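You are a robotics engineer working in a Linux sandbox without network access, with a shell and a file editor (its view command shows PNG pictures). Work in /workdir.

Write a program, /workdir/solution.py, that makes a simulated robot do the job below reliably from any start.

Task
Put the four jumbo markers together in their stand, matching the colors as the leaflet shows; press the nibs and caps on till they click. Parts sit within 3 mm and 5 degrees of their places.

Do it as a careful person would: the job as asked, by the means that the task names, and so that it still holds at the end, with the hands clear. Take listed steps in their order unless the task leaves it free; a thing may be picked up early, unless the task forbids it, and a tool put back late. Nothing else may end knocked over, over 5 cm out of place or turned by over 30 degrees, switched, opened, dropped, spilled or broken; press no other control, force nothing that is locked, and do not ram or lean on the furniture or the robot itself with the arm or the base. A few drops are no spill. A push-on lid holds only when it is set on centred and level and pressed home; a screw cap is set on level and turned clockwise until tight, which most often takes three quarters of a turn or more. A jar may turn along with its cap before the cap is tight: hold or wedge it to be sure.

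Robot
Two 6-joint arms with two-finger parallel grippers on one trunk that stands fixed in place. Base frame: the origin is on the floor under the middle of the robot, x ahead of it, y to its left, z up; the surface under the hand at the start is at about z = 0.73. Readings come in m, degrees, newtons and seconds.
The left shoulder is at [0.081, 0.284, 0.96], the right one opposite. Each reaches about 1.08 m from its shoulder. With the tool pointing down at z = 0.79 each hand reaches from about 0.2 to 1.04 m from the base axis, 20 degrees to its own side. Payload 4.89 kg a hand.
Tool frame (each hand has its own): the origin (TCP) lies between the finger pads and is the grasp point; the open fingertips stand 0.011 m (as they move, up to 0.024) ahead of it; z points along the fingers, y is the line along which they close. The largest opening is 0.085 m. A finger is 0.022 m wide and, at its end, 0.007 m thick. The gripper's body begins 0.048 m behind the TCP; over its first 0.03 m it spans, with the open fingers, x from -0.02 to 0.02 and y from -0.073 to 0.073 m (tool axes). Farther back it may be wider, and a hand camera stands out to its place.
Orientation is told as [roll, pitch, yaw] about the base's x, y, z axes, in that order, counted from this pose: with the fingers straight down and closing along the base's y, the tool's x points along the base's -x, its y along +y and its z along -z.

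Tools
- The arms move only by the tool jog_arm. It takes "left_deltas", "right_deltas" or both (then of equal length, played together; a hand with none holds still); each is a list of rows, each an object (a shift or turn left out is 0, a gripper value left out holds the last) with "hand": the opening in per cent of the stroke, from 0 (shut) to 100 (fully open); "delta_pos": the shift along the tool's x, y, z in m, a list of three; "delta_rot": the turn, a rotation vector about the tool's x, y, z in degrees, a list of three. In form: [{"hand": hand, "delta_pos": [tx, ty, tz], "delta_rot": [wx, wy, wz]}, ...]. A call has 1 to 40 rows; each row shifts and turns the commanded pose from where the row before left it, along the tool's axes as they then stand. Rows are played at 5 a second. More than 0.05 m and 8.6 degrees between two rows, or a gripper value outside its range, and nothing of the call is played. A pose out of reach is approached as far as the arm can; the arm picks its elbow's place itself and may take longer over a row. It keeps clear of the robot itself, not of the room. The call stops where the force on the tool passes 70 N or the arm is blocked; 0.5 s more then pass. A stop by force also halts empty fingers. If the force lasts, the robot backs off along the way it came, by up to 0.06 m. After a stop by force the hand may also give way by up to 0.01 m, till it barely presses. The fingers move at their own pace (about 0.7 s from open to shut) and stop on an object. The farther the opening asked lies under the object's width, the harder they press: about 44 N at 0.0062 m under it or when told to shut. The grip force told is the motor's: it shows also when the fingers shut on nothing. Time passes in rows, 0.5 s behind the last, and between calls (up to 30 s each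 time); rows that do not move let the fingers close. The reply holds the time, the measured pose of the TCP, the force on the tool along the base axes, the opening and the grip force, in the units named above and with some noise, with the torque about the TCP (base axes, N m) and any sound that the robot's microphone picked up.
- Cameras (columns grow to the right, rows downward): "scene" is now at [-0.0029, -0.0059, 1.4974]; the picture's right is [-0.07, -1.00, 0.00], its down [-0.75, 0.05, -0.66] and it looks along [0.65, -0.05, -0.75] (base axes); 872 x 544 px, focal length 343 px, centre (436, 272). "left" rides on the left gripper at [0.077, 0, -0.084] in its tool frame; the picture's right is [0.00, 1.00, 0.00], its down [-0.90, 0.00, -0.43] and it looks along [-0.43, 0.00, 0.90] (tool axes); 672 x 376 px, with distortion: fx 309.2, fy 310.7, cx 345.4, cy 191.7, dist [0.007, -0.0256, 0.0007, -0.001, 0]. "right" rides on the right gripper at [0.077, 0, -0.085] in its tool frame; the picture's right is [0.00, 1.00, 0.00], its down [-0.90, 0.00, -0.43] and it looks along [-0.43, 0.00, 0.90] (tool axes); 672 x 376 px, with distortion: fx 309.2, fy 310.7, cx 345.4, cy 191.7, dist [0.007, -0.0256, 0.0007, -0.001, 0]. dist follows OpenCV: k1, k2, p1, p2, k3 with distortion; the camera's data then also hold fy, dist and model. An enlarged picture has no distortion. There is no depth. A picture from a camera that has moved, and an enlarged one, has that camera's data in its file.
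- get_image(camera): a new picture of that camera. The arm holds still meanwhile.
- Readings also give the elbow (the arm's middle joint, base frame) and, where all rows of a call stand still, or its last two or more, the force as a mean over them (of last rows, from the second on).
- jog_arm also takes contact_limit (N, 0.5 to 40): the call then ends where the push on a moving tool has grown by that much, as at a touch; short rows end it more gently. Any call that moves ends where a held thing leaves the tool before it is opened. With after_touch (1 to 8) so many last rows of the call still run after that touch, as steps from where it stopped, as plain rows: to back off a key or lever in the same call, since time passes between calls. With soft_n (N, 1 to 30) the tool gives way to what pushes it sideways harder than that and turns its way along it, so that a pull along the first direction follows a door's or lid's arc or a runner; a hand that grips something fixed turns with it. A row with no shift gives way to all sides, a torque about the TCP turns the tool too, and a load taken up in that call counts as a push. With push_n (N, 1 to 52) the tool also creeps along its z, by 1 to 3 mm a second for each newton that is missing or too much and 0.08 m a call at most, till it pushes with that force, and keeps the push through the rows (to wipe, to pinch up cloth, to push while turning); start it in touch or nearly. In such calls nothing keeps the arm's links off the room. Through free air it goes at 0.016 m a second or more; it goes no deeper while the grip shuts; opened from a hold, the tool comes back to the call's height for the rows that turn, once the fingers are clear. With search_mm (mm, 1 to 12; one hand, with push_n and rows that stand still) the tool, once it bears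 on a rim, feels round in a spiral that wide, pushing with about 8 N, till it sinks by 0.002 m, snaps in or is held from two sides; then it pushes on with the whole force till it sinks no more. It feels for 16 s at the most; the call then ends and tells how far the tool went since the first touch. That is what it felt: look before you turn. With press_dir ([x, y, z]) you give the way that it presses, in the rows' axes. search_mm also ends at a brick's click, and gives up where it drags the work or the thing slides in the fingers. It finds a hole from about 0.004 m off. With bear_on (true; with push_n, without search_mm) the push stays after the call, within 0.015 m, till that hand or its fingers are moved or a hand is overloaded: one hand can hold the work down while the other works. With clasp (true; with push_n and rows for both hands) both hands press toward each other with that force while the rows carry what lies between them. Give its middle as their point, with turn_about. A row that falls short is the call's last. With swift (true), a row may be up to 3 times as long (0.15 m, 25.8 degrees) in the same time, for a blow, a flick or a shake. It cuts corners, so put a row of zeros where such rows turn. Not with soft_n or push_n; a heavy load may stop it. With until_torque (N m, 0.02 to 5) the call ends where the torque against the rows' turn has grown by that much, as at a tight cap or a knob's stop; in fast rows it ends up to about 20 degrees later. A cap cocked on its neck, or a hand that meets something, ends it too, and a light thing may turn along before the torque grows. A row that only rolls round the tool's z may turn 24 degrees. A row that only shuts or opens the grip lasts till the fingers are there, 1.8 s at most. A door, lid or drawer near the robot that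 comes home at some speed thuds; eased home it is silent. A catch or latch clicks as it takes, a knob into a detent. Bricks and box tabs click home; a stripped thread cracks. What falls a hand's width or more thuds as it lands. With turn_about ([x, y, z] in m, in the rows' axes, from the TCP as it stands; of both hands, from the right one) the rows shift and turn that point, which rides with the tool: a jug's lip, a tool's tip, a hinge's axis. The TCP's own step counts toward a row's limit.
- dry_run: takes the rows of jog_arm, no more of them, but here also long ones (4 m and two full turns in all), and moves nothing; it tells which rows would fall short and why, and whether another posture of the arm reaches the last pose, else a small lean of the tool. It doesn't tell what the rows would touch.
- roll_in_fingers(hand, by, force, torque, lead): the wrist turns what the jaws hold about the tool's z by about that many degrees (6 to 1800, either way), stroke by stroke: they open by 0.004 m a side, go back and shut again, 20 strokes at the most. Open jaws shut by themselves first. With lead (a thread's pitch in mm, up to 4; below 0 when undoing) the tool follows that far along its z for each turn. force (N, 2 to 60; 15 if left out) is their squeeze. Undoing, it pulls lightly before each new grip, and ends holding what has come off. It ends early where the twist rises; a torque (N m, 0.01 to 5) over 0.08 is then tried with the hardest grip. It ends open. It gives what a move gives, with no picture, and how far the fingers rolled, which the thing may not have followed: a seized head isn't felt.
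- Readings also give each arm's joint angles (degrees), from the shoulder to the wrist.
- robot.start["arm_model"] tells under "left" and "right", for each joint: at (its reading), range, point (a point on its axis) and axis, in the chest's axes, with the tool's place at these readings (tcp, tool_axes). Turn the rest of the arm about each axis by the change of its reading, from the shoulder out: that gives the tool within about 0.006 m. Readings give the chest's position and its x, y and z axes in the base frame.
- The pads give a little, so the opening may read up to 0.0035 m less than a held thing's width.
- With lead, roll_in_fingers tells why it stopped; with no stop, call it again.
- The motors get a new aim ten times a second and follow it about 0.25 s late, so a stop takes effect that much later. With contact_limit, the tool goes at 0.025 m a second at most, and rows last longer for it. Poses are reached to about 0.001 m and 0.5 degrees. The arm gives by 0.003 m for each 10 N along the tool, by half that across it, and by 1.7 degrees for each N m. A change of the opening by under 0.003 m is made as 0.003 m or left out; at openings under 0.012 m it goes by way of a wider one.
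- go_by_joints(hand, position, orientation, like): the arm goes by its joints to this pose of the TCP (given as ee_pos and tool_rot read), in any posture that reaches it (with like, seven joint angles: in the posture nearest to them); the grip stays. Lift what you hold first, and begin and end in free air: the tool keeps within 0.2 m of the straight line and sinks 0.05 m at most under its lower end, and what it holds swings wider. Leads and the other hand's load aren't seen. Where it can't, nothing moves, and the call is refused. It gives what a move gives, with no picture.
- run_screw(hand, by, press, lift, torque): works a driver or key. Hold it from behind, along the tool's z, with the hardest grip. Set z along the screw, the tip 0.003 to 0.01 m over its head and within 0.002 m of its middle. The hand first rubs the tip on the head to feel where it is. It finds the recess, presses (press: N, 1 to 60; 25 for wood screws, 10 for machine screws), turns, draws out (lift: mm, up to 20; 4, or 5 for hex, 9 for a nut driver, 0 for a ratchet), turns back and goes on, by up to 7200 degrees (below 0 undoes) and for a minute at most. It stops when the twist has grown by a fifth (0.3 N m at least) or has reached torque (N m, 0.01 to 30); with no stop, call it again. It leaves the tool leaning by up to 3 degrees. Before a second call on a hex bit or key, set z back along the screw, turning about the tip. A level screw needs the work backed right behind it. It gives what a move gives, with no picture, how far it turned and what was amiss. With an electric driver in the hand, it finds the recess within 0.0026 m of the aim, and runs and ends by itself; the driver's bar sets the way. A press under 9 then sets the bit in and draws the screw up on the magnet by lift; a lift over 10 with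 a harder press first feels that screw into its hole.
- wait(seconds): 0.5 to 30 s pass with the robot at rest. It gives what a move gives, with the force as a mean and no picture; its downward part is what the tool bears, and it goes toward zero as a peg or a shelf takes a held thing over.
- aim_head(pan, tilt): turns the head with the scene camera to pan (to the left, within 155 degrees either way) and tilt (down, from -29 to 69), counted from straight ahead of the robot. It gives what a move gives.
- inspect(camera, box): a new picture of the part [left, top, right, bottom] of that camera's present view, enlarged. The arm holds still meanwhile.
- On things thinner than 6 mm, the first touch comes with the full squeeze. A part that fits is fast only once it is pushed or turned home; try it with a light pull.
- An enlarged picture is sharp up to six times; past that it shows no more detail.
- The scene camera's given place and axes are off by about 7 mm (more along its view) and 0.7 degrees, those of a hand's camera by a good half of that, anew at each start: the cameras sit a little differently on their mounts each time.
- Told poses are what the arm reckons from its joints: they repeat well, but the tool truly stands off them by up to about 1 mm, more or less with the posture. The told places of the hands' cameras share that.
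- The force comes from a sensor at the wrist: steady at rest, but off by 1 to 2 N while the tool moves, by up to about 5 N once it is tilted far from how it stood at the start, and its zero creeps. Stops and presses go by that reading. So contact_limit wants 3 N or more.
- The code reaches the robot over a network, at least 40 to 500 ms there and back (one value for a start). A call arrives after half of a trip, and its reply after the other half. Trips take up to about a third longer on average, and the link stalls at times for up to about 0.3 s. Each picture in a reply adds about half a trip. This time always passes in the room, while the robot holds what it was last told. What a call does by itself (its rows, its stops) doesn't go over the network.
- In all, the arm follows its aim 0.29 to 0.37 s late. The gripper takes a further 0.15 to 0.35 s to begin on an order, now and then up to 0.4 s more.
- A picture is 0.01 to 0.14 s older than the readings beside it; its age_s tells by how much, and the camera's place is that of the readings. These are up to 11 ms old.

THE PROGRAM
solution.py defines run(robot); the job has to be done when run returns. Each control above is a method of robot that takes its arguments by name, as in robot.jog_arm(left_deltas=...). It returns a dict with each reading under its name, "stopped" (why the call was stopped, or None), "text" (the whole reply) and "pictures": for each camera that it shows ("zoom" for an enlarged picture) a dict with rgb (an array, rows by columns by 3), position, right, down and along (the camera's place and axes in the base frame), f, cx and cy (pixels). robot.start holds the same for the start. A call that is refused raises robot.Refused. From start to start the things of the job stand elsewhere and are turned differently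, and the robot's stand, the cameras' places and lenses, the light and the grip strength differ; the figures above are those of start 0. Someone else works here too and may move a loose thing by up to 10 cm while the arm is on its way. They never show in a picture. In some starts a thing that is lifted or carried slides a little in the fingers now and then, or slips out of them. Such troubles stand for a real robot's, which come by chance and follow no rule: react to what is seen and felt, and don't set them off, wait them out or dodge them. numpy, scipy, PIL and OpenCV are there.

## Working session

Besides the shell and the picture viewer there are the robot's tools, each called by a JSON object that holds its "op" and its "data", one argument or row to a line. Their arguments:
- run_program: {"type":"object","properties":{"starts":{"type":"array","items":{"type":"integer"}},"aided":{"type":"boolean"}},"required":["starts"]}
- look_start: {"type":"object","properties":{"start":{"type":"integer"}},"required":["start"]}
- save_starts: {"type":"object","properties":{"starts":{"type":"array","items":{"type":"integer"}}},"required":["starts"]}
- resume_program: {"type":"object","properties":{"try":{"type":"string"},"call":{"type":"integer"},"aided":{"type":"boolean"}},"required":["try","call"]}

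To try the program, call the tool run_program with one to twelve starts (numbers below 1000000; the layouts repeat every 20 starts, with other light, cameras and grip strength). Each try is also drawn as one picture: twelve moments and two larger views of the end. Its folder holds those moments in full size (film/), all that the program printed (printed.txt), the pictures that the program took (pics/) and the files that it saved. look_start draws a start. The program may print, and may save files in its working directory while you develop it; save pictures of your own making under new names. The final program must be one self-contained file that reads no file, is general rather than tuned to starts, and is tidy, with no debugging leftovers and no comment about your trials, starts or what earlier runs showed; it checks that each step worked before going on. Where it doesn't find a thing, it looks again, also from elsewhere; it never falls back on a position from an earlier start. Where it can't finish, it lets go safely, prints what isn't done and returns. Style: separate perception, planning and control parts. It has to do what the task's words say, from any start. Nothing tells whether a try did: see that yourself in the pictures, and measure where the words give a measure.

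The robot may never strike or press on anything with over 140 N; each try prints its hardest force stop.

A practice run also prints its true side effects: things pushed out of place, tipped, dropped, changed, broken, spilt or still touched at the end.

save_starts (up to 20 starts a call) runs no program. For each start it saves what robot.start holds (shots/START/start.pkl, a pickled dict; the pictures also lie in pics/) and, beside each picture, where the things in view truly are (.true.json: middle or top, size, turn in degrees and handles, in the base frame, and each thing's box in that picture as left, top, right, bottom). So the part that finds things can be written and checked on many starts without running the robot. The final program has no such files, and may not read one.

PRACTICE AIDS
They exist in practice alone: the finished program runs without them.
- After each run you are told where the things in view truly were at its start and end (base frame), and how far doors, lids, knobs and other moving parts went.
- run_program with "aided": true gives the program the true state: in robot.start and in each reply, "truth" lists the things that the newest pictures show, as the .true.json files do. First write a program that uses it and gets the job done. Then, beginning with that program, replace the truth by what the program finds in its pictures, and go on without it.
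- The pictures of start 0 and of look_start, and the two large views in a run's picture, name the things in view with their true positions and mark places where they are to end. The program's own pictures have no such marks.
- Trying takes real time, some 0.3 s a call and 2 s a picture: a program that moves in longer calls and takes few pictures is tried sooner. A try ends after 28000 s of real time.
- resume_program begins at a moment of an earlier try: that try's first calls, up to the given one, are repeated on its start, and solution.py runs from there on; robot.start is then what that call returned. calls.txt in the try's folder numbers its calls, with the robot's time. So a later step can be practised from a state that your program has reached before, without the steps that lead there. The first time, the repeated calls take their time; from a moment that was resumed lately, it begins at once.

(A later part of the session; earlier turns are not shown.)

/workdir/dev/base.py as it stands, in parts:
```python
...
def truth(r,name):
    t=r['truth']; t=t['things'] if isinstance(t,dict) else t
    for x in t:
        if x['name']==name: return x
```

{"op": "run_program", "data": {
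  "starts": [101,103,107,112,114,119],
  "aided": true
}}

```text
start 101: the program crashed; ended at 5 s after 3 calls; force stops 0; side effects: none; picture: runs/008_start101/film.png
truly, at the start (base frame, m): pink jumbo barrel middle [0.585, 0.128, 0.789], turned -90.0 degrees; pink ink core middle [0.585, -0.474, 0.791], turned -90.0 degrees; yellow jumbo barrel middle [0.585, 0.016, 0.789], turned -90.0 degrees; yellow ink core middle [0.585, -0.306, 0.791], turned -90.0 degrees; green jumbo barrel middle [0.585, 0.184, 0.789], turned -90.0 degrees; green ink core middle [0.585, -0.418, 0.791], turned -90.0 degrees; blue jumbo barrel middle [0.585, 0.072, 0.789], turned -90.0 degrees; blue ink core middle [0.585, -0.362, 0.791], turned -90.0 degrees; pink jumbo nib middle [0.494, 0.12, 0.757], turned -29.0 degrees; pink jumbo cap middle [0.385, -0.187, 0.757], turned -83.0 degrees; yellow jumbo nib middle [0.377, -0.022, 0.757], turned -77.0 degrees; yellow jumbo cap middle [0.55, -0.564, 0.74], turned 138.0 degrees; green jumbo nib middle [0.539, 0.224, 0.757], turned 123.0 degrees; green jumbo cap middle [0.619, -0.55, 0.74], turned 145.0 degrees; blue jumbo nib middle [0.628, 0.207, 0.757], turned 109.0 degrees; blue jumbo cap middle [0.457, -0.555, 0.74], turned 118.0 degrees
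truly, at the end (base frame, m): pink jumbo barrel middle [0.585, 0.128, 0.789], turned -90.0 degrees; pink ink core middle [0.585, -0.474, 0.791], turned -90.0 degrees; yellow jumbo barrel middle [0.585, 0.016, 0.789], turned -90.0 degrees; yellow ink core middle [0.585, -0.306, 0.791], turned -90.0 degrees; green jumbo barrel middle [0.585, 0.184, 0.789], turned -90.0 degrees; green ink core middle [0.585, -0.418, 0.791], turned -90.0 degrees; blue jumbo barrel middle [0.585, 0.072, 0.789], turned -90.0 degrees; blue ink core middle [0.585, -0.362, 0.791], turned -90.0 degrees; pink jumbo nib middle [0.494, 0.12, 0.757], turned -29.0 degrees; pink jumbo cap middle [0.385, -0.187, 0.757], turned -83.0 degrees; yellow jumbo nib middle [0.377, -0.022, 0.757], turned -77.0 degrees; yellow jumbo cap middle [0.55, -0.564, 0.74], turned 138.0 degrees; green jumbo nib middle [0.539, 0.224, 0.757], turned 123.0 degrees; green jumbo cap middle [0.619, -0.55, 0.74], turned 145.0 degrees; blue jumbo nib middle [0.628, 0.207, 0.757], turned 109.0 degrees; blue jumbo cap middle [0.457, -0.555, 0.74], turned 118.0 degrees
Traceback (most recent call last):
  File "solution.py", line 80, in run
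    T=b.call('get_image',camera='scene'); note('scene')
                                          ~~~~^^^^^^^^^
  File "solution.py", line 72, in note
    meta[tag]=dict(k,truth=b.last['truth'],t=b.last['t'],**{x:b.last[x] for x in b.last if x.endswith(('ee_pos','tool_rot','width','angles'))},cam={a:(v.tolist() if hasattr(v,'tolist') else v) for a,v in list(b.last['pictures'].values())[0].items() if a!='rgb'})
                                                                                                                                                                                                            ~~~~~~~~~~~~~~~~~~~~~~~~~~~~~~~~~^^^
IndexError: list index out of range

start 103: the program crashed; ended at 4 s after 3 calls; force stops 0; side effects: none; picture: runs/008_start103/film.png
truly, at the start (base frame, m): pink jumbo barrel middle [0.535, 0.278, 0.789], turned -90.0 degrees; pink ink core middle [0.535, -0.324, 0.791], turned -90.0 degrees; yellow jumbo barrel middle [0.535, 0.166, 0.789], turned -90.0 degrees; yellow ink core middle [0.535, -0.156, 0.791], turned -90.0 degrees; green jumbo barrel middle [0.535, 0.334, 0.789], turned -90.0 degrees; green ink core middle [0.535, -0.268, 0.791], turned -90.0 degrees; blue jumbo barrel middle [0.535, 0.222, 0.789], turned -90.0 degrees; blue ink core middle [0.535, -0.212, 0.791], turned -90.0 degrees; pink jumbo nib middle [0.367, 0.24, 0.757], turned 99.0 degrees; pink jumbo cap middle [0.389, 0.113, 0.757], turned 139.0 degrees; yellow jumbo nib middle [0.463, -0.156, 0.757], turned 86.0 degrees; yellow jumbo cap middle [0.583, -0.231, 0.757], turned -113.0 degrees; green jumbo nib middle [0.576, 0.318, 0.757], turned -88.0 degrees; green jumbo cap middle [0.498, -0.353, 0.757],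 turned -44.0 degrees; blue jumbo nib middle [0.419, 0.436, 0.74], turned 34.0 degrees; blue jumbo cap middle [0.489, -0.396, 0.74], turned 123.0 degrees
truly, at the end (base frame, m): pink jumbo barrel middle [0.535, 0.278, 0.789], turned -90.0 degrees; pink ink core middle [0.535, -0.324, 0.791], turned -90.0 degrees; yellow jumbo barrel middle [0.535, 0.166, 0.789], turned -90.0 degrees; yellow ink core middle [0.535, -0.156, 0.791], turned -90.0 degrees; green jumbo barrel middle [0.535, 0.334, 0.789], turned -90.0 degrees; green ink core middle [0.535, -0.268, 0.791], turned -90.0 degrees; blue jumbo barrel middle [0.535, 0.222, 0.789], turned -90.0 degrees; blue ink core middle [0.535, -0.212, 0.791], turned -90.0 degrees; pink jumbo nib middle [0.367, 0.24, 0.757], turned 99.0 degrees; pink jumbo cap middle [0.389, 0.113, 0.757], turned 139.0 degrees; yellow jumbo nib middle [0.463, -0.156, 0.757], turned 86.0 degrees; yellow jumbo cap middle [0.583, -0.231, 0.757], turned -113.0 degrees; green jumbo nib middle [0.576, 0.318, 0.757], turned -88.0 degrees; green jumbo cap middle [0.498, -0.353, 0.757], turned -44.0 degrees; blue jumbo nib middle [0.419, 0.436, 0.74], turned 34.0 degrees; blue jumbo cap middle [0.489, -0.396, 0.74], turned 123.0 degrees
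Traceback (most recent call last):
  File "solution.py", line 80, in run
    T=b.call('get_image',camera='scene'); note('scene')
                                          ~~~~^^^^^^^^^
  File "solution.py", line 72, in note
    meta[tag]=dict(k,truth=b.last['truth'],t=b.last['t'],**{x:b.last[x] for x in b.last if x.endswith(('ee_pos','tool_rot','width','angles'))},cam={a:(v.tolist() if hasattr(v,'tolist') else v) for a,v in list(b.last['pictures'].values())[0].items() if a!='rgb'})
                                                                                                                                                                                                            ~~~~~~~~~~~~~~~~~~~~~~~~~~~~~~~~~^^^
IndexError: list index out of range

start 107: the program crashed; ended at 5 s after 3 calls; force stops 0; side effects: none; picture: runs/008_start107/film.png
truly, at the start (base frame, m): pink jumbo barrel middle [0.685, 0.328, 0.789], turned -90.0 degrees; pink ink core middle [0.685, -0.274, 0.791], turned -90.0 degrees; yellow jumbo barrel middle [0.685, 0.216, 0.789], turned -90.0 degrees; yellow ink core middle [0.685, -0.106, 0.791], turned -90.0 degrees; green jumbo barrel middle [0.685, 0.384, 0.789], turned -90.0 degrees; green ink core middle [0.685, -0.218, 0.791], turned -90.0 degrees; blue jumbo barrel middle [0.685, 0.272, 0.789], turned -90.0 degrees; blue ink core middle [0.685, -0.162, 0.791], turned -90.0 degrees; pink jumbo nib middle [0.644, 0.377, 0.757], turned 88.0 degrees; pink jumbo cap middle [0.514, 0.179, 0.757], turned 159.0 degrees; yellow jumbo nib middle [0.469, 0.352, 0.757], turned 7.0 degrees; yellow jumbo cap middle [0.494, -0.269, 0.757], turned -56.0 degrees; green jumbo nib middle [0.538, 0.463, 0.74],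 turned 119.0 degrees; green jumbo cap middle [0.622, -0.235, 0.757], turned 72.0 degrees; blue jumbo nib middle [0.533, 0.286, 0.757], turned 40.0 degrees; blue jumbo cap middle [0.701, -0.371, 0.74], turned 113.0 degrees
truly, at the end (base frame, m): pink jumbo barrel middle [0.685, 0.328, 0.789], turned -90.0 degrees; pink ink core middle [0.685, -0.274, 0.791], turned -90.0 degrees; yellow jumbo barrel middle [0.685, 0.216, 0.789], turned -90.0 degrees; yellow ink core middle [0.685, -0.106, 0.791], turned -90.0 degrees; green jumbo barrel middle [0.685, 0.384, 0.789], turned -90.0 degrees; green ink core middle [0.685, -0.218, 0.791], turned -90.0 degrees; blue jumbo barrel middle [0.685, 0.272, 0.789], turned -90.0 degrees; blue ink core middle [0.685, -0.162, 0.791], turned -90.0 degrees; pink jumbo nib middle [0.644, 0.377, 0.757], turned 88.0 degrees; pink jumbo cap middle [0.514, 0.179, 0.757], turned 159.0 degrees; yellow jumbo nib middle [0.469, 0.352, 0.757], turned 7.0 degrees; yellow jumbo cap middle [0.494, -0.269, 0.757], turned -56.0 degrees; green jumbo nib middle [0.538, 0.463, 0.74], turned 119.0 degrees; green jumbo cap middle [0.622, -0.235, 0.757], turned 72.0 degrees; blue jumbo nib middle [0.533, 0.286, 0.757], turned 40.0 degrees; blue jumbo cap middle [0.701, -0.371, 0.74], turned 113.0 degrees
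Traceback (most recent call last):
  File "solution.py", line 80, in run
    T=b.call('get_image',camera='scene'); note('scene')
                                          ~~~~^^^^^^^^^
  File "solution.py", line 72, in note
    meta[tag]=dict(k,truth=b.last['truth'],t=b.last['t'],**{x:b.last[x] for x in b.last if x.endswith(('ee_pos','tool_rot','width','angles'))},cam={a:(v.tolist() if hasattr(v,'tolist') else v) for a,v in list(b.last['pictures'].values())[0].items() if a!='rgb'})
                                                                                                                                                                                                            ~~~~~~~~~~~~~~~~~~~~~~~~~~~~~~~~~^^^
IndexError: list index out of range

start 112: the program crashed; ended at 5 s after 3 calls; force stops 0; side effects: none; picture: runs/008_start112/film.png
truly, at the start (base frame, m): pink jumbo barrel middle [0.535, 0.228, 0.789], turned -90.0 degrees; pink ink core middle [0.535, -0.374, 0.791], turned -90.0 degrees; yellow jumbo barrel middle [0.535, 0.116, 0.789], turned -90.0 degrees; yellow ink core middle [0.535, -0.206, 0.791], turned -90.0 degrees; green jumbo barrel middle [0.535, 0.284, 0.789], turned -90.0 degrees; green ink core middle [0.535, -0.318, 0.791], turned -90.0 degrees; blue jumbo barrel middle [0.535, 0.172, 0.789], turned -90.0 degrees; blue ink core middle [0.535, -0.262, 0.791], turned -90.0 degrees; pink jumbo nib middle [0.375, 0.321, 0.757], turned -24.0 degrees; pink jumbo cap middle [0.351, -0.021, 0.757], turned 109.0 degrees; yellow jumbo nib middle [0.358, -0.202, 0.757], turned -142.0 degrees; yellow jumbo cap middle [0.446, -0.344, 0.757], turned 27.0 degrees; green jumbo nib middle [0.49, 0.317, 0.757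], turned -44.0 degrees; green jumbo cap middle [0.582, -0.344, 0.757], turned 59.0 degrees; blue jumbo nib middle [0.634, 0.257, 0.74], turned -11.0 degrees; blue jumbo cap middle [0.537, -0.441, 0.74], turned 132.0 degrees
truly, at the end (base frame, m): pink jumbo barrel middle [0.535, 0.228, 0.789], turned -90.0 degrees; pink ink core middle [0.535, -0.374, 0.791], turned -90.0 degrees; yellow jumbo barrel middle [0.535, 0.116, 0.789], turned -90.0 degrees; yellow ink core middle [0.535, -0.206, 0.791], turned -90.0 degrees; green jumbo barrel middle [0.535, 0.284, 0.789], turned -90.0 degrees; green ink core middle [0.535, -0.318, 0.791], turned -90.0 degrees; blue jumbo barrel middle [0.535, 0.172, 0.789], turned -90.0 degrees; blue ink core middle [0.535, -0.262, 0.791], turned -90.0 degrees; pink jumbo nib middle [0.375, 0.321, 0.757], turned -24.0 degrees; pink jumbo cap middle [0.351, -0.021, 0.757], turned 109.0 degrees; yellow jumbo nib middle [0.358, -0.202, 0.757], turned -142.0 degrees; yellow jumbo cap middle [0.446, -0.344, 0.757], turned 27.0 degrees; green jumbo nib middle [0.49, 0.317, 0.757], turned -44.0 degrees; green jumbo cap middle [0.582, -0.344, 0.757], turned 59.0 degrees; blue jumbo nib middle [0.634, 0.257, 0.74], turned -11.0 degrees; blue jumbo cap middle [0.537, -0.441, 0.74], turned 132.0 degrees
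Traceback (most recent call last):
  File "solution.py", line 80, in run
    T=b.call('get_image',camera='scene'); note('scene')
                                          ~~~~^^^^^^^^^
  File "solution.py", line 72, in note
    meta[tag]=dict(k,truth=b.last['truth'],t=b.last['t'],**{x:b.last[x] for x in b.last if x.endswith(('ee_pos','tool_rot','width','angles'))},cam={a:(v.tolist() if hasattr(v,'tolist') else v) for a,v in list(b.last['pictures'].values())[0].items() if a!='rgb'})
                                                                                                                                                                                                            ~~~~~~~~~~~~~~~~~~~~~~~~~~~~~~~~~^^^
IndexError: list index out of range

start 114: the program crashed; ended at 4 s after 3 calls; force stops 0; side effects: none; picture: runs/008_start114/film.png
truly, at the start (base frame, m): pink jumbo barrel middle [0.735, 0.178, 0.789], turned -90.0 degrees; pink ink core middle [0.735, -0.424, 0.791], turned -90.0 degrees; yellow jumbo barrel middle [0.735, 0.066, 0.789], turned -90.0 degrees; yellow ink core middle [0.735, -0.256, 0.791], turned -90.0 degrees; green jumbo barrel middle [0.735, 0.234, 0.789], turned -90.0 degrees; green ink core middle [0.735, -0.368, 0.791], turned -90.0 degrees; blue jumbo barrel middle [0.735, 0.122, 0.789], turned -90.0 degrees; blue ink core middle [0.735, -0.312, 0.791], turned -90.0 degrees; pink jumbo nib middle [0.554, 0.11, 0.757], turned 19.0 degrees; pink jumbo cap middle [0.579, -0.24, 0.757], turned 9.0 degrees; yellow jumbo nib middle [0.521, 0.248, 0.757], turned 13.0 degrees; yellow jumbo cap middle [0.549, -0.416, 0.757], turned 25.0 degrees; green jumbo nib middle [0.825, 0.183, 0.74], turned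 -81.0 degrees; green jumbo cap middle [0.682, -0.4, 0.757], turned 90.0 degrees; blue jumbo nib middle [0.656, 0.316, 0.74], turned 93.0 degrees; blue jumbo cap middle [0.52, -0.459, 0.757], turned 32.0 degrees
truly, at the end (base frame, m): pink jumbo barrel middle [0.735, 0.178, 0.789], turned -90.0 degrees; pink ink core middle [0.735, -0.424, 0.791], turned -90.0 degrees; yellow jumbo barrel middle [0.735, 0.066, 0.789], turned -90.0 degrees; yellow ink core middle [0.735, -0.256, 0.791], turned -90.0 degrees; green jumbo barrel middle [0.735, 0.234, 0.789], turned -90.0 degrees; green ink core middle [0.735, -0.368, 0.791], turned -90.0 degrees; blue jumbo barrel middle [0.735, 0.122, 0.789], turned -90.0 degrees; blue ink core middle [0.735, -0.312, 0.791], turned -90.0 degrees; pink jumbo nib middle [0.554, 0.11, 0.757], turned 19.0 degrees; pink jumbo cap middle [0.579, -0.24, 0.757], turned 9.0 degrees; yellow jumbo nib middle [0.521, 0.248, 0.757], turned 13.0 degrees; yellow jumbo cap middle [0.549, -0.416, 0.757], turned 25.0 degrees; green jumbo nib middle [0.825, 0.183, 0.74], turned -81.0 degrees; green jumbo cap middle [0.682, -0.4, 0.757], turned 90.0 degrees; blue jumbo nib middle [0.656, 0.316, 0.74], turned 93.0 degrees; blue jumbo cap middle [0.52, -0.459, 0.757], turned 32.0 degrees
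Traceback (most recent call last):
  File "solution.py", line 80, in run
    T=b.call('get_image',camera='scene'); note('scene')
                                          ~~~~^^^^^^^^^
  File "solution.py", line 72, in note
    meta[tag]=dict(k,truth=b.last['truth'],t=b.last['t'],**{x:b.last[x] for x in b.last if x.endswith(('ee_pos','tool_rot','width','angles'))},cam={a:(v.tolist() if hasattr(v,'tolist') else v) for a,v in list(b.last['pictures'].values())[0].items() if a!='rgb'})
                                                                                                                                                                                                            ~~~~~~~~~~~~~~~~~~~~~~~~~~~~~~~~~^^^
IndexError: list index out of range

start 119: the program crashed; ended at 5 s after 3 calls; force stops 0; side effects: none; picture: runs/008_start119/film.png
truly, at the start (base frame, m): pink jumbo barrel middle [0.535, 0.228, 0.789], turned -90.0 degrees; pink ink core middle [0.535, -0.374, 0.791], turned -90.0 degrees; yellow jumbo barrel middle [0.535, 0.116, 0.789], turned -90.0 degrees; yellow ink core middle [0.535, -0.206, 0.791], turned -90.0 degrees; green jumbo barrel middle [0.535, 0.284, 0.789], turned -90.0 degrees; green ink core middle [0.535, -0.318, 0.791], turned -90.0 degrees; blue jumbo barrel middle [0.535, 0.172, 0.789], turned -90.0 degrees; blue ink core middle [0.535, -0.262, 0.791], turned -90.0 degrees; pink jumbo nib middle [0.483, 0.295, 0.757], turned 166.0 degrees; pink jumbo cap middle [0.346, -0.101, 0.757], turned 59.0 degrees; yellow jumbo nib middle [0.352, -0.022, 0.757], turned 65.0 degrees; yellow jumbo cap middle [0.339, -0.262, 0.757], turned -110.0 degrees; green jumbo nib middle [0.377, 0.36, 0.74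], turned 87.0 degrees; green jumbo cap middle [0.462, -0.306, 0.757], turned -85.0 degrees; blue jumbo nib middle [0.339, 0.318, 0.757], turned 84.0 degrees; blue jumbo cap middle [0.417, -0.351, 0.757], turned -3.0 degrees
truly, at the end (base frame, m): pink jumbo barrel middle [0.535, 0.228, 0.789], turned -90.0 degrees; pink ink core middle [0.535, -0.374, 0.791], turned -90.0 degrees; yellow jumbo barrel middle [0.535, 0.116, 0.789], turned -90.0 degrees; yellow ink core middle [0.535, -0.206, 0.791], turned -90.0 degrees; green jumbo barrel middle [0.535, 0.284, 0.789], turned -90.0 degrees; green ink core middle [0.535, -0.318, 0.791], turned -90.0 degrees; blue jumbo barrel middle [0.535, 0.172, 0.789], turned -90.0 degrees; blue ink core middle [0.535, -0.262, 0.791], turned -90.0 degrees; pink jumbo nib middle [0.483, 0.295, 0.757], turned 166.0 degrees; pink jumbo cap middle [0.346, -0.101, 0.757], turned 59.0 degrees; yellow jumbo nib middle [0.352, -0.022, 0.757], turned 65.0 degrees; yellow jumbo cap middle [0.339, -0.262, 0.757], turned -110.0 degrees; green jumbo nib middle [0.377, 0.36, 0.74], turned 87.0 degrees; green jumbo cap middle [0.462, -0.306, 0.757], turned -85.0 degrees; blue jumbo nib middle [0.339, 0.318, 0.757], turned 84.0 degrees; blue jumbo cap middle [0.417, -0.351, 0.757], turned -3.0 degrees
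Traceback (most recent call last):
  File "solution.py", line 80, in run
    T=b.call('get_image',camera='scene'); note('scene')
                                          ~~~~^^^^^^^^^
  File "solution.py", line 72, in note
    meta[tag]=dict(k,truth=b.last['truth'],t=b.last['t'],**{x:b.last[x] for x in b.last if x.endswith(('ee_pos','tool_rot','width','angles'))},cam={a:(v.tolist() if hasattr(v,'tolist') else v) for a,v in list(b.last['pictures'].values())[0].items() if a!='rgb'})
                                                                                                                                                                                                            ~~~~~~~~~~~~~~~~~~~~~~~~~~~~~~~~~^^^
IndexError: list index out of range
```

```bash
cd /workdir; ls runs
```

```text
002_start1
003_start0
004_start2
005_start2
006_start2
007_start2
008_start101
008_start103
008_start107
008_start112
008_start114
008_start119
```

```bash
cd /workdir && ls && cat dev/base.py && cat dev/e5.py
```

```text
dev
pics
runs
shots
solution.py
start0
import numpy as np, json, time
from scipy.spatial.transform import Rotation as Rot
R0=np.diag([-1.,1,-1])
def rpy(r,p,y): return Rot.from_euler('xyz',[r,p,y],degrees=True).as_matrix()@R0
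def Rz(a): return Rot.from_euler('z',a,degrees=True).as_matrix()
def Ry(a): return Rot.from_euler('y',a,degrees=True).as_matrix()
def Rx(a): return Rot.from_euler('x',a,degrees=True).as_matrix()
def tool(yaw,tilt=0):
    # tilt>0: camera goes down, fingers point away from the camera side
    return Rz(yaw)@Ry(-tilt)@R0
class Bot:
    def __init__(s,robot):
        s.r=robot; s.last=robot.start
    def call(s,name,**k):
        r=getattr(s.r,name)(**k)
        if 'left_ee_pos' in r: s.last=r
        return r
    def pose(s,h):
        return np.array(s.last[h+'_ee_pos']), rpy(*s.last[h+'_tool_rot'])
    def rows(s,h,p,R=None,step=0.04,ang=8,hand=None):
        p0,Ra=s.pose(h); p=np.array(p,float)
        if R is None: R=Ra
        w=Rot.from_matrix(Ra.T@R).as_rotvec()
        n=int(max(1,np.ceil(np.linalg.norm(p-p0)/step),np.ceil(np.degrees(np.linalg.norm(w))/ang)))
        out=[]
        for i in range(n):
            Ri=Ra@Rot.from_rotvec(w*i/n).as_matrix()
            row={'delta_pos':(Ri.T@(p-p0)/n).tolist(),'delta_rot':np.degrees(w/n).tolist()}
            if hand is not None: row['hand']=hand
            out.append(row)
        return out
    def move(s,h,p,R=None,step=0.04,ang=8,hand=None,fine=0,**k):
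        rows=s.rows(h,p,R,step,ang,hand)
        for i in range(0,len(rows),40):
            r=s.call('jog_arm',**{h+'_deltas':rows[i:i+40]},**k)
            if r['stopped']: break
        for _ in range(fine):
            r=s.call('jog_arm',**{h+'_deltas':s.rows(h,p,R)+[{}]})
        return r
    def grip(s,h,pc,n=1):
        return s.call('jog_arm',**{h+'_deltas':[{'hand':pc}]*n})
    def show(s,h,tag=''):
        r=s.last
        extra=[l for l in r['text'].split('\n') if not l.startswith(('left','right','chest','head','t:','truth'))]
        print(tag,'t',r['t'],r[h+'_ee_pos'],r[h+'_tool_rot'],'F',r[h+'_ft_force'],'T',r[h+'_torque'],'w',r[h+'_width'],'g',r[h+'_grasp_force'],'stop',r['stopped'],extra)
    def zoom(s,cam,pt,size,full):
        # full: a whole picture of that camera, for its lens
        if cam=='scene': c=full; pos,ax=c['position'],np.array([c['right'],c['down'],c['along']])
        else:
            p,R=s.pose(cam); pos=p+R@[0.077,0,-0.0845]; ax=(R@np.array([[0,1,0],[-0.9023,0,-0.431],[-0.431,0,0.9023]]).T).T
        v=ax@(np.array(pt)-pos); u=full['cx']+full['f']*v[0]/v[2]; w=full['cy']+full['f']*v[1]/v[2]
        H,W=full['rgb'].shape[:2]
        hw=min(W/2,max(W/12,full['f']*size/2/v[2])); hh=hw*H/W
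        u=np.clip(u,hw,W-hw); w=np.clip(w,hh,H-hh)
        return s.call('inspect',camera=cam,box=[int(u-hw),int(w-hh),int(u+hw),int(w+hh)])['pictures']['zoom']
def truth(r,name):
    t=r['truth']; t=t['things'] if isinstance(t,dict) else t
    for x in t:
        if x['name']==name: return x
def look(b,h,P,pt,yaw,tilt,dist,size,off=0.25,hand=100):
    R=tool(yaw,tilt)
    d=R@np.array([-off,0,np.sqrt(1-off*off)]); cam=np.array(pt)-d*dist
    b.move(h,cam-R@[0.077,0,-0.0845],R,hand=hand,step=0.049,ang=8.5)
    return b.zoom(h,pt,size,P[h])
def rel(b,h,name,tag):
    t=truth(b.last,name); p,R=b.pose(h)
    extra=[l for l in b.last['text'].split('\n') if not l.startswith(('left','right','chest','head','t:','truth'))]
    print(tag,name,b.last['t'],None if t is None else (np.round((np.array(t['centre'])-p)*1000).tolist(),t['tilt']),b.last[h+'_width'],b.last[h+'_grasp_force'],b.last['stopped'],[e[:60] for e in extra])
def run(robot):
    b=Bot(robot); P=robot.start['pictures']; T=robot.start; meta={}
    def note(tag,**k):
        meta[tag]=dict(k,truth=b.last['truth'],t=b.last['t'],**{x:b.last[x] for x in b.last if x.endswith(('ee_pos','tool_rot','width','angles'))},cam={a:(v.tolist() if hasattr(v,'tolist') else v) for a,v in list(b.last['pictures'].values())[0].items() if a!='rgb'})
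        from PIL import Image
        Image.fromarray(list(b.last['pictures'].values())[0]['rgb']).save(f'd_{tag}.png'); json.dump(meta,open('meta.json','w'))
    yb=truth(T,'yellow jumbo barrel')['centre']
    S=np.array([yb[0]-0.07,yb[1]-0.161,0.777])
    hole={c:S+[0,(k-1.5)*0.056,0] for k,c in enumerate(['blue','green','yellow','pink'])}
    park={'left':[0.36,0.33,1.2],'right':[0.36,-0.33,1.2]}
    for h in park: b.move(h,park[h],tool(0),step=0.049)
    T=b.call('get_image',camera='scene'); note('scene')
    for k,y in enumerate((0.25,-0.25)): b.zoom('scene',S+[0,y,-0.03],0.62,P['scene']); note(f'tile{k}')
    r=robot.dry_run(left_deltas=b.rows('left',[0.1,0.0,0.9],tool(0,60),step=1,ang=40)); print(r['text'],[ (k,v) for k,v in r.items() if k not in('text','truth')])
    r=robot.dry_run(left_deltas=b.rows('left',[0.5,0.0,0.9],tool(0,20),step=1,ang=40)); print(r['text'])
    for h,kind,loose in (('left','jumbo barrel','jumbo nib'),('right','ink core','jumbo cap')):
        sg=1 if h=='left' else -1
        for k,(yaw,tilt) in enumerate([(60*sg,0),(0,40),(-60*sg,0),(0,-35)]):
            look(b,h,P,S,yaw,tilt,0.3,0.4 if yaw else 0.28,off=0.36); note(f'{h}_cal{k}')
        for c in ('yellow','blue'):
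            t=truth(T,f'{c} {loose}')
            if t is None: continue
            p=np.array(t['centre']); b.move(h,[p[0],p[1],1.0],tool(0),step=0.049)
            look(b,h,P,p,0,-10,0.26,0.22,off=0.17); note(f'{c}_{loose[-3:]}_A')
            b.move(h,b.pose(h)[0]+[-0.1,-0.08*sg,-0.0],tool(0,0)); b.zoom(h,p,0.12,P[h]); note(f'{c}_{loose[-3:]}_B')
        for c in ['pink','yellow','green','blue']:
            name=f'{c} {kind}'; p=np.array(truth(T,name)['centre']); R=tool(0); k=kind.split()[1]
            zg=0.822 if k=='barrel' else 0.835; w=42 if k=='barrel' else 30
            b.move(h,[p[0],p[1],0.93],R,hand=w,step=0.049); b.move(h,[p[0],p[1],0.885],R,hand=w); b.zoom(h,[p[0],p[1],0.81],0.09,P[h]); note(f'{c}_{k}_C')
            t=truth(b.last,name); print('moved',np.round(np.array(t['centre'])-p,3)); p=np.array(t['centre'])
            b.move(h,[p[0],p[1],zg],R,step=0.02); b.grip(h,0); rel(b,h,name,'grip')
            zc=0.875 if k=='barrel' else 0.945
            b.move(h,[p[0],p[1],0.935 if k=='barrel' else 0.95],R,step=0.03); rel(b,h,name,'lift')
            q=hole[c]; fw=0.03 if k=='barrel' else 0.018; zh=0.777+0.075+0.012 if k=='barrel' else 0.837+0.088+0.012
            b.move(h,[q[0]+fw,q[1],0.935 if k=='barrel' else 0.95],R); rel(b,h,name,'carry')
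            b.move(h,[q[0]+fw,q[1],zh],R); rel(b,h,name,'hover')
            b.zoom(h,[q[0]+fw-0.002,q[1],zh-0.045],0.175,P[h]); note(f'{c}_{k}_H')
            if b.last[h+'_width']<0.005: continue
            t=truth(b.last,name); e=np.array(t['centre'])-b.pose(h)[0]; e=e*(np.abs(e)>0.0015)
            b.move(h,[q[0]-e[0],q[1],zh-0.003],R)
            b.move(h,[q[0]-e[0],q[1],0.82 if k=='barrel' else 0.863],R,step=0.005,contact_limit=5); rel(b,h,name,'insert')
            if b.last[h+'_ee_pos'][2]>zh-0.02:
                b.call('jog_arm',**{h+'_deltas':[{}]*3},push_n=8,search_mm=3); rel(b,h,name,'search')
            b.grip(h,w); b.move(h,b.pose(h)[0]*[1,1,0]+[0,0,0.9],R)
            if c in('yellow','blue'): b.zoom(h,[q[0],q[1],0.825],0.09,P[h]); note(f'{c}_{k}_V')
        b.move(h,park[h],tool(0),step=0.049)
```

```bash
cd /workdir && cat dev/util.py dev/ba.py dev/mont.py dev/pr.sh; ls runs; ls shots/0 shots/0/pics
```

```text
import json,numpy as np,cv2,glob
from PIL import Image
def load(png):
    d=json.load(open(png[:-4]+'.json'))
    for k in ('position','right','down','along','dist'):
        if k in d: d[k]=np.array(d[k],float)
    d['rgb']=np.array(Image.open(png).convert('RGB')); return d
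from scipy.spatial.transform import Rotation as Rot
def camera(c,d=np.zeros(6)):
    A=np.array([c['right'],c['down'],c['along']]).T
    U,_,Vt=np.linalg.svd(A); A=U@Vt
    return c['position']+A@d[:3], A@Rot.from_rotvec(d[3:6]).as_matrix()
def project(c,P,d=np.zeros(6)):
    o,A=camera(c,d); v=(P-o)@A
    x,y=v[...,0]/v[...,2],v[...,1]/v[...,2]
    if 'dist' in c:
        k1,k2,p1,p2,k3=c['dist']; r2=np.minimum(x*x+y*y,2.2); k=1+k1*r2+k2*r2**2+k3*r2**3
        x,y=x*k+2*p1*x*y+p2*(r2+2*x*x),y*k+p1*(r2+2*y*y)+2*p2*x*y
    return np.stack([c['cx']+c['f']*x,c['cy']+c.get('fy',c['f'])*y],-1)
def rectify(c,z,xr,yr,res,d=np.zeros(6),grid=0.05,org=(0,0)):
    xs=np.arange(xr[1],xr[0],-res); ys=np.arange(yr[1],yr[0],-res)
    X,Y=np.meshgrid(xs,ys,indexing='ij'); uv=project(c,np.stack([X+org[0],Y+org[1],np.full_like(X,z)],-1),d).astype(np.float32)-0.5
    im=cv2.remap(c['rgb'],uv[...,0],uv[...,1],cv2.INTER_CUBIC)
    ov=im.copy()
    for x in np.arange(np.ceil(xr[0]/grid),xr[1]/grid)*grid:
        r=int(round((xr[1]-x)/res)); ov[r:r+1]=(255,0,0); cv2.putText(im,f'{x:.2f}',(2,r-2),0,0.4,(255,255,0))
    for y in np.arange(np.ceil(yr[0]/grid),yr[1]/grid)*grid:
        r=int(round((yr[1]-y)/res)); ov[:,r:r+1]=(255,0,0); cv2.putText(im,f'{y:.2f}',(r+2,12),0,0.4,(255,255,0))
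    return cv2.addWeighted(im,0.7,ov,0.3,0)
import sys; sys.path.insert(0,'dev')
from util import *
from scipy.optimize import least_squares
from scipy.spatial.transform import Rotation as Rot
from scipy.ndimage import map_coordinates
def rays(c,uv,d=np.zeros(8)):
    A=np.array([c['right'],c['down'],c['along']]).T
    U,_,Vt=np.linalg.svd(A); A=U@Vt
    o=c['position']+A@d[:3]; A=A@Rot.from_rotvec(d[3:6]).as_matrix()
    f=c['f']*(1+d[6])
    v=np.c_[(uv[:,0]-c['cx'])/f,(uv[:,1]-c['cy'])/f/(1+d[7]),np.ones(len(uv))]
    return o,v@A.T
def proj(c,P):
    A=np.array([c['right'],c['down'],c['along']]); v=(P-c['position'])@A.T
    return np.c_[c['cx']+c['f']*v[:,0]/v[:,2],c['cy']+c['f']*v[:,1]/v[:,2]]
HUE={'pink':333,'yellow':48,'green':138,'blue':222}
def ring(c,col,C):
    hsv=cv2.cvtColor(cv2.GaussianBlur(c['rgb'],(0,0),1).astype(np.float32)/255,cv2.COLOR_RGB2HSV)
    dh=np.abs((hsv[...,0]-HUE[col]+180)%360-180)
    m=(dh<(7 if col=='yellow' else 20))&(hsv[...,1]>(0.55 if col=='yellow' else 0.3))&(hsv[...,2]>0.3)
    n,l,st,ce=cv2.connectedComponentsWithStats(m.astype(np.uint8))
    u=proj(c,C[None])[0]
    best=[i for i in range(1,n) if st[i,4]>500 and np.linalg.norm(ce[i]-u)<50]
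    if not best: return None
    i=best[0]
    if st[i,0]<3 or st[i,1]<3 or st[i,0]+st[i,2]>m.shape[1]-3 or st[i,1]+st[i,3]>m.shape[0]-3: return None
    cn=max(cv2.findContours((l==i).astype(np.uint8),cv2.RETR_EXTERNAL,cv2.CHAIN_APPROX_NONE)[0],key=len)[:,0].astype(float)[::4]
    ctr=cn.mean(0); nrm=(cn-ctr)/np.linalg.norm(cn-ctr,axis=1)[:,None]
    t=np.arange(-5,5.01,0.5); pts=cn[:,None]+t[None,:,None]*nrm[:,None]
    im=c['rgb'].astype(float)
    S=np.stack([map_coordinates(im[...,k],[pts[...,1],pts[...,0]],order=1) for k in range(3)],-1)
    a=S[:,:3].mean(1); b=S[:,-3:].mean(1); w=((S-b[:,None])*(a-b)[:,None]).sum(-1)/((a-b)**2).sum(-1)[:,None]
    e=-5.25+w.sum(1)*0.5
    return cn+e[:,None]*nrm
fs=sorted(glob.glob('runs/004_start2/pics/*zoom.png'))[1:8]
cols=['blue','green','yellow','pink']
obs=[]
for vi,f in enumerate(fs):
    c=load(f)
    for k,col in enumerate(cols):
        e=ring(c,col,np.array([0.525,0.005+(k-1.5)*0.056,0.785]))
        if e is not None: obs.append((vi,c,k,e))
print(len(obs))
def res(x,free,per=False):
    d=np.zeros(8); d[:6]=x[:6]
    if free: d[6:8]=x[12:14]
    X,Y,Z,yaw,pitch,R=x[6:12]; out=[]
    for vi,c,k,e in obs:
        o,v=rays(c,e+off,d); P=o+v*((Z-o[2])/v[:,2])[:,None]
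        C=np.array([X,Y])+(k-1.5)*pitch*np.array([-np.sin(yaw),np.cos(yaw)])
        r=np.linalg.norm(P[:,:2]-C,axis=1)-R
        if per: print(vi,k,np.round((P[:,:2].max(0)+P[:,:2].min(0))/2*1000-C*1000,2),round(r.mean()*1000,2))
        out.append(r*1000)
    return np.concatenate(out)
for off in (0,0.5):
  for free in (0,1):
    x0=np.r_[np.zeros(6),0.525,0.005,0.785,0,0.056,0.018,0,0]
    s=least_squares(res,x0,args=(free,),x_scale=1e-3,loss='soft_l1',f_scale=0.3)
    print(off,free,np.round(s.x[:3]*1000,2),np.round(np.degrees(s.x[3:6]),2),np.round(s.x[6:],4),np.sqrt(np.mean(s.fun**2)))
res(s.x,1,True)
import sys,glob
from PIL import Image,ImageDraw
# mont.py out cols scale files...
out,cols,sc=sys.argv[1],int(sys.argv[2]),float(sys.argv[3]); fs=sys.argv[4:]
ims=[Image.open(f).convert('RGB') for f in fs]
ims=[i.resize((int(i.width*sc),int(i.height*sc)),Image.LANCZOS) for i in ims]
w=max(i.width for i in ims); h=max(i.height for i in ims)
M=Image.new('RGB',(w*cols,h*((len(ims)+cols-1)//cols)))
for k,i in enumerate(ims):
    ImageDraw.Draw(i).text((3,3),'/'.join(fs[k].split('/')[-3::2]),fill=(255,0,0))
    M.paste(i,((k%cols)*w,(k//cols)*h))
M.save(out)
sed -e 's/stopped in row [0-9]* ([a-z]* hand): the force on the tool changed by as much[^"]*got/CONTACT/g' -e 's/stop None \[\]//' $1/printed.txt | cut -c1-${2:-220}
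002_start1
003_start0
004_start2
005_start2
006_start2
007_start2
008_start101
008_start103
008_start107
008_start112
008_start114
008_start119
shots/0:
pics
start.pkl

shots/0/pics:
000_left.json
000_left.png
000_left.true.json
000_right.json
000_right.png
000_right.true.json
000_scene.json
000_scene.png
000_scene.true.json
```

```bash
cd /workdir && python - <<'E'
s=open('dev/base.py').read()
s=s.replace("        if 'left_ee_pos' in r: s.last=r\n","        if 'left_ee_pos' in r: s.last=r\n        if r.get('pictures'): s.pic=r\n")
open('dev/base.py','w').write(s)
s=open('dev/e5.py').read()
s=s.replace("truth=b.last['truth']","truth=b.pic.get('truth')").replace("list(b.last['pictures'].values())","list(b.pic['pictures'].values())")
s=s.replace("t=truth(b.last,name); print('moved'","t=truth(b.pic,name); print('moved'")
open('dev/e5.py','w').write(s)
E
cat dev/base.py dev/e5.py > solution.py; cat runs/008_start101/printed.txt | tail -20; ls runs/008_start101 runs/008_start101/pics
```

```text
Traceback (most recent call last):
  File "solution.py", line 80, in run
    T=b.call('get_image',camera='scene'); note('scene')
                                          ~~~~^^^^^^^^^
  File "solution.py", line 72, in note
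    meta[tag]=dict(k,truth=b.last['truth'],t=b.last['t'],**{x:b.last[x] for x in b.last if x.endswith(('ee_pos','tool_rot','width','angles'))},cam={a:(v.tolist() if hasattr(v,'tolist') else v) for a,v in list(b.last['pictures'].values())[0].items() if a!='rgb'})
                                                                                                                                                                                                            ~~~~~~~~~~~~~~~~~~~~~~~~~~~~~~~~~^^^
IndexError: list index out of range
runs/008_start101:
calls.txt
film
film.png
pics
printed.txt
solution.py

runs/008_start101/pics:
000_left.json
000_left.png
000_right.json
000_right.png
000_scene.json
000_scene.png
003_scene.json
003_scene.png
```

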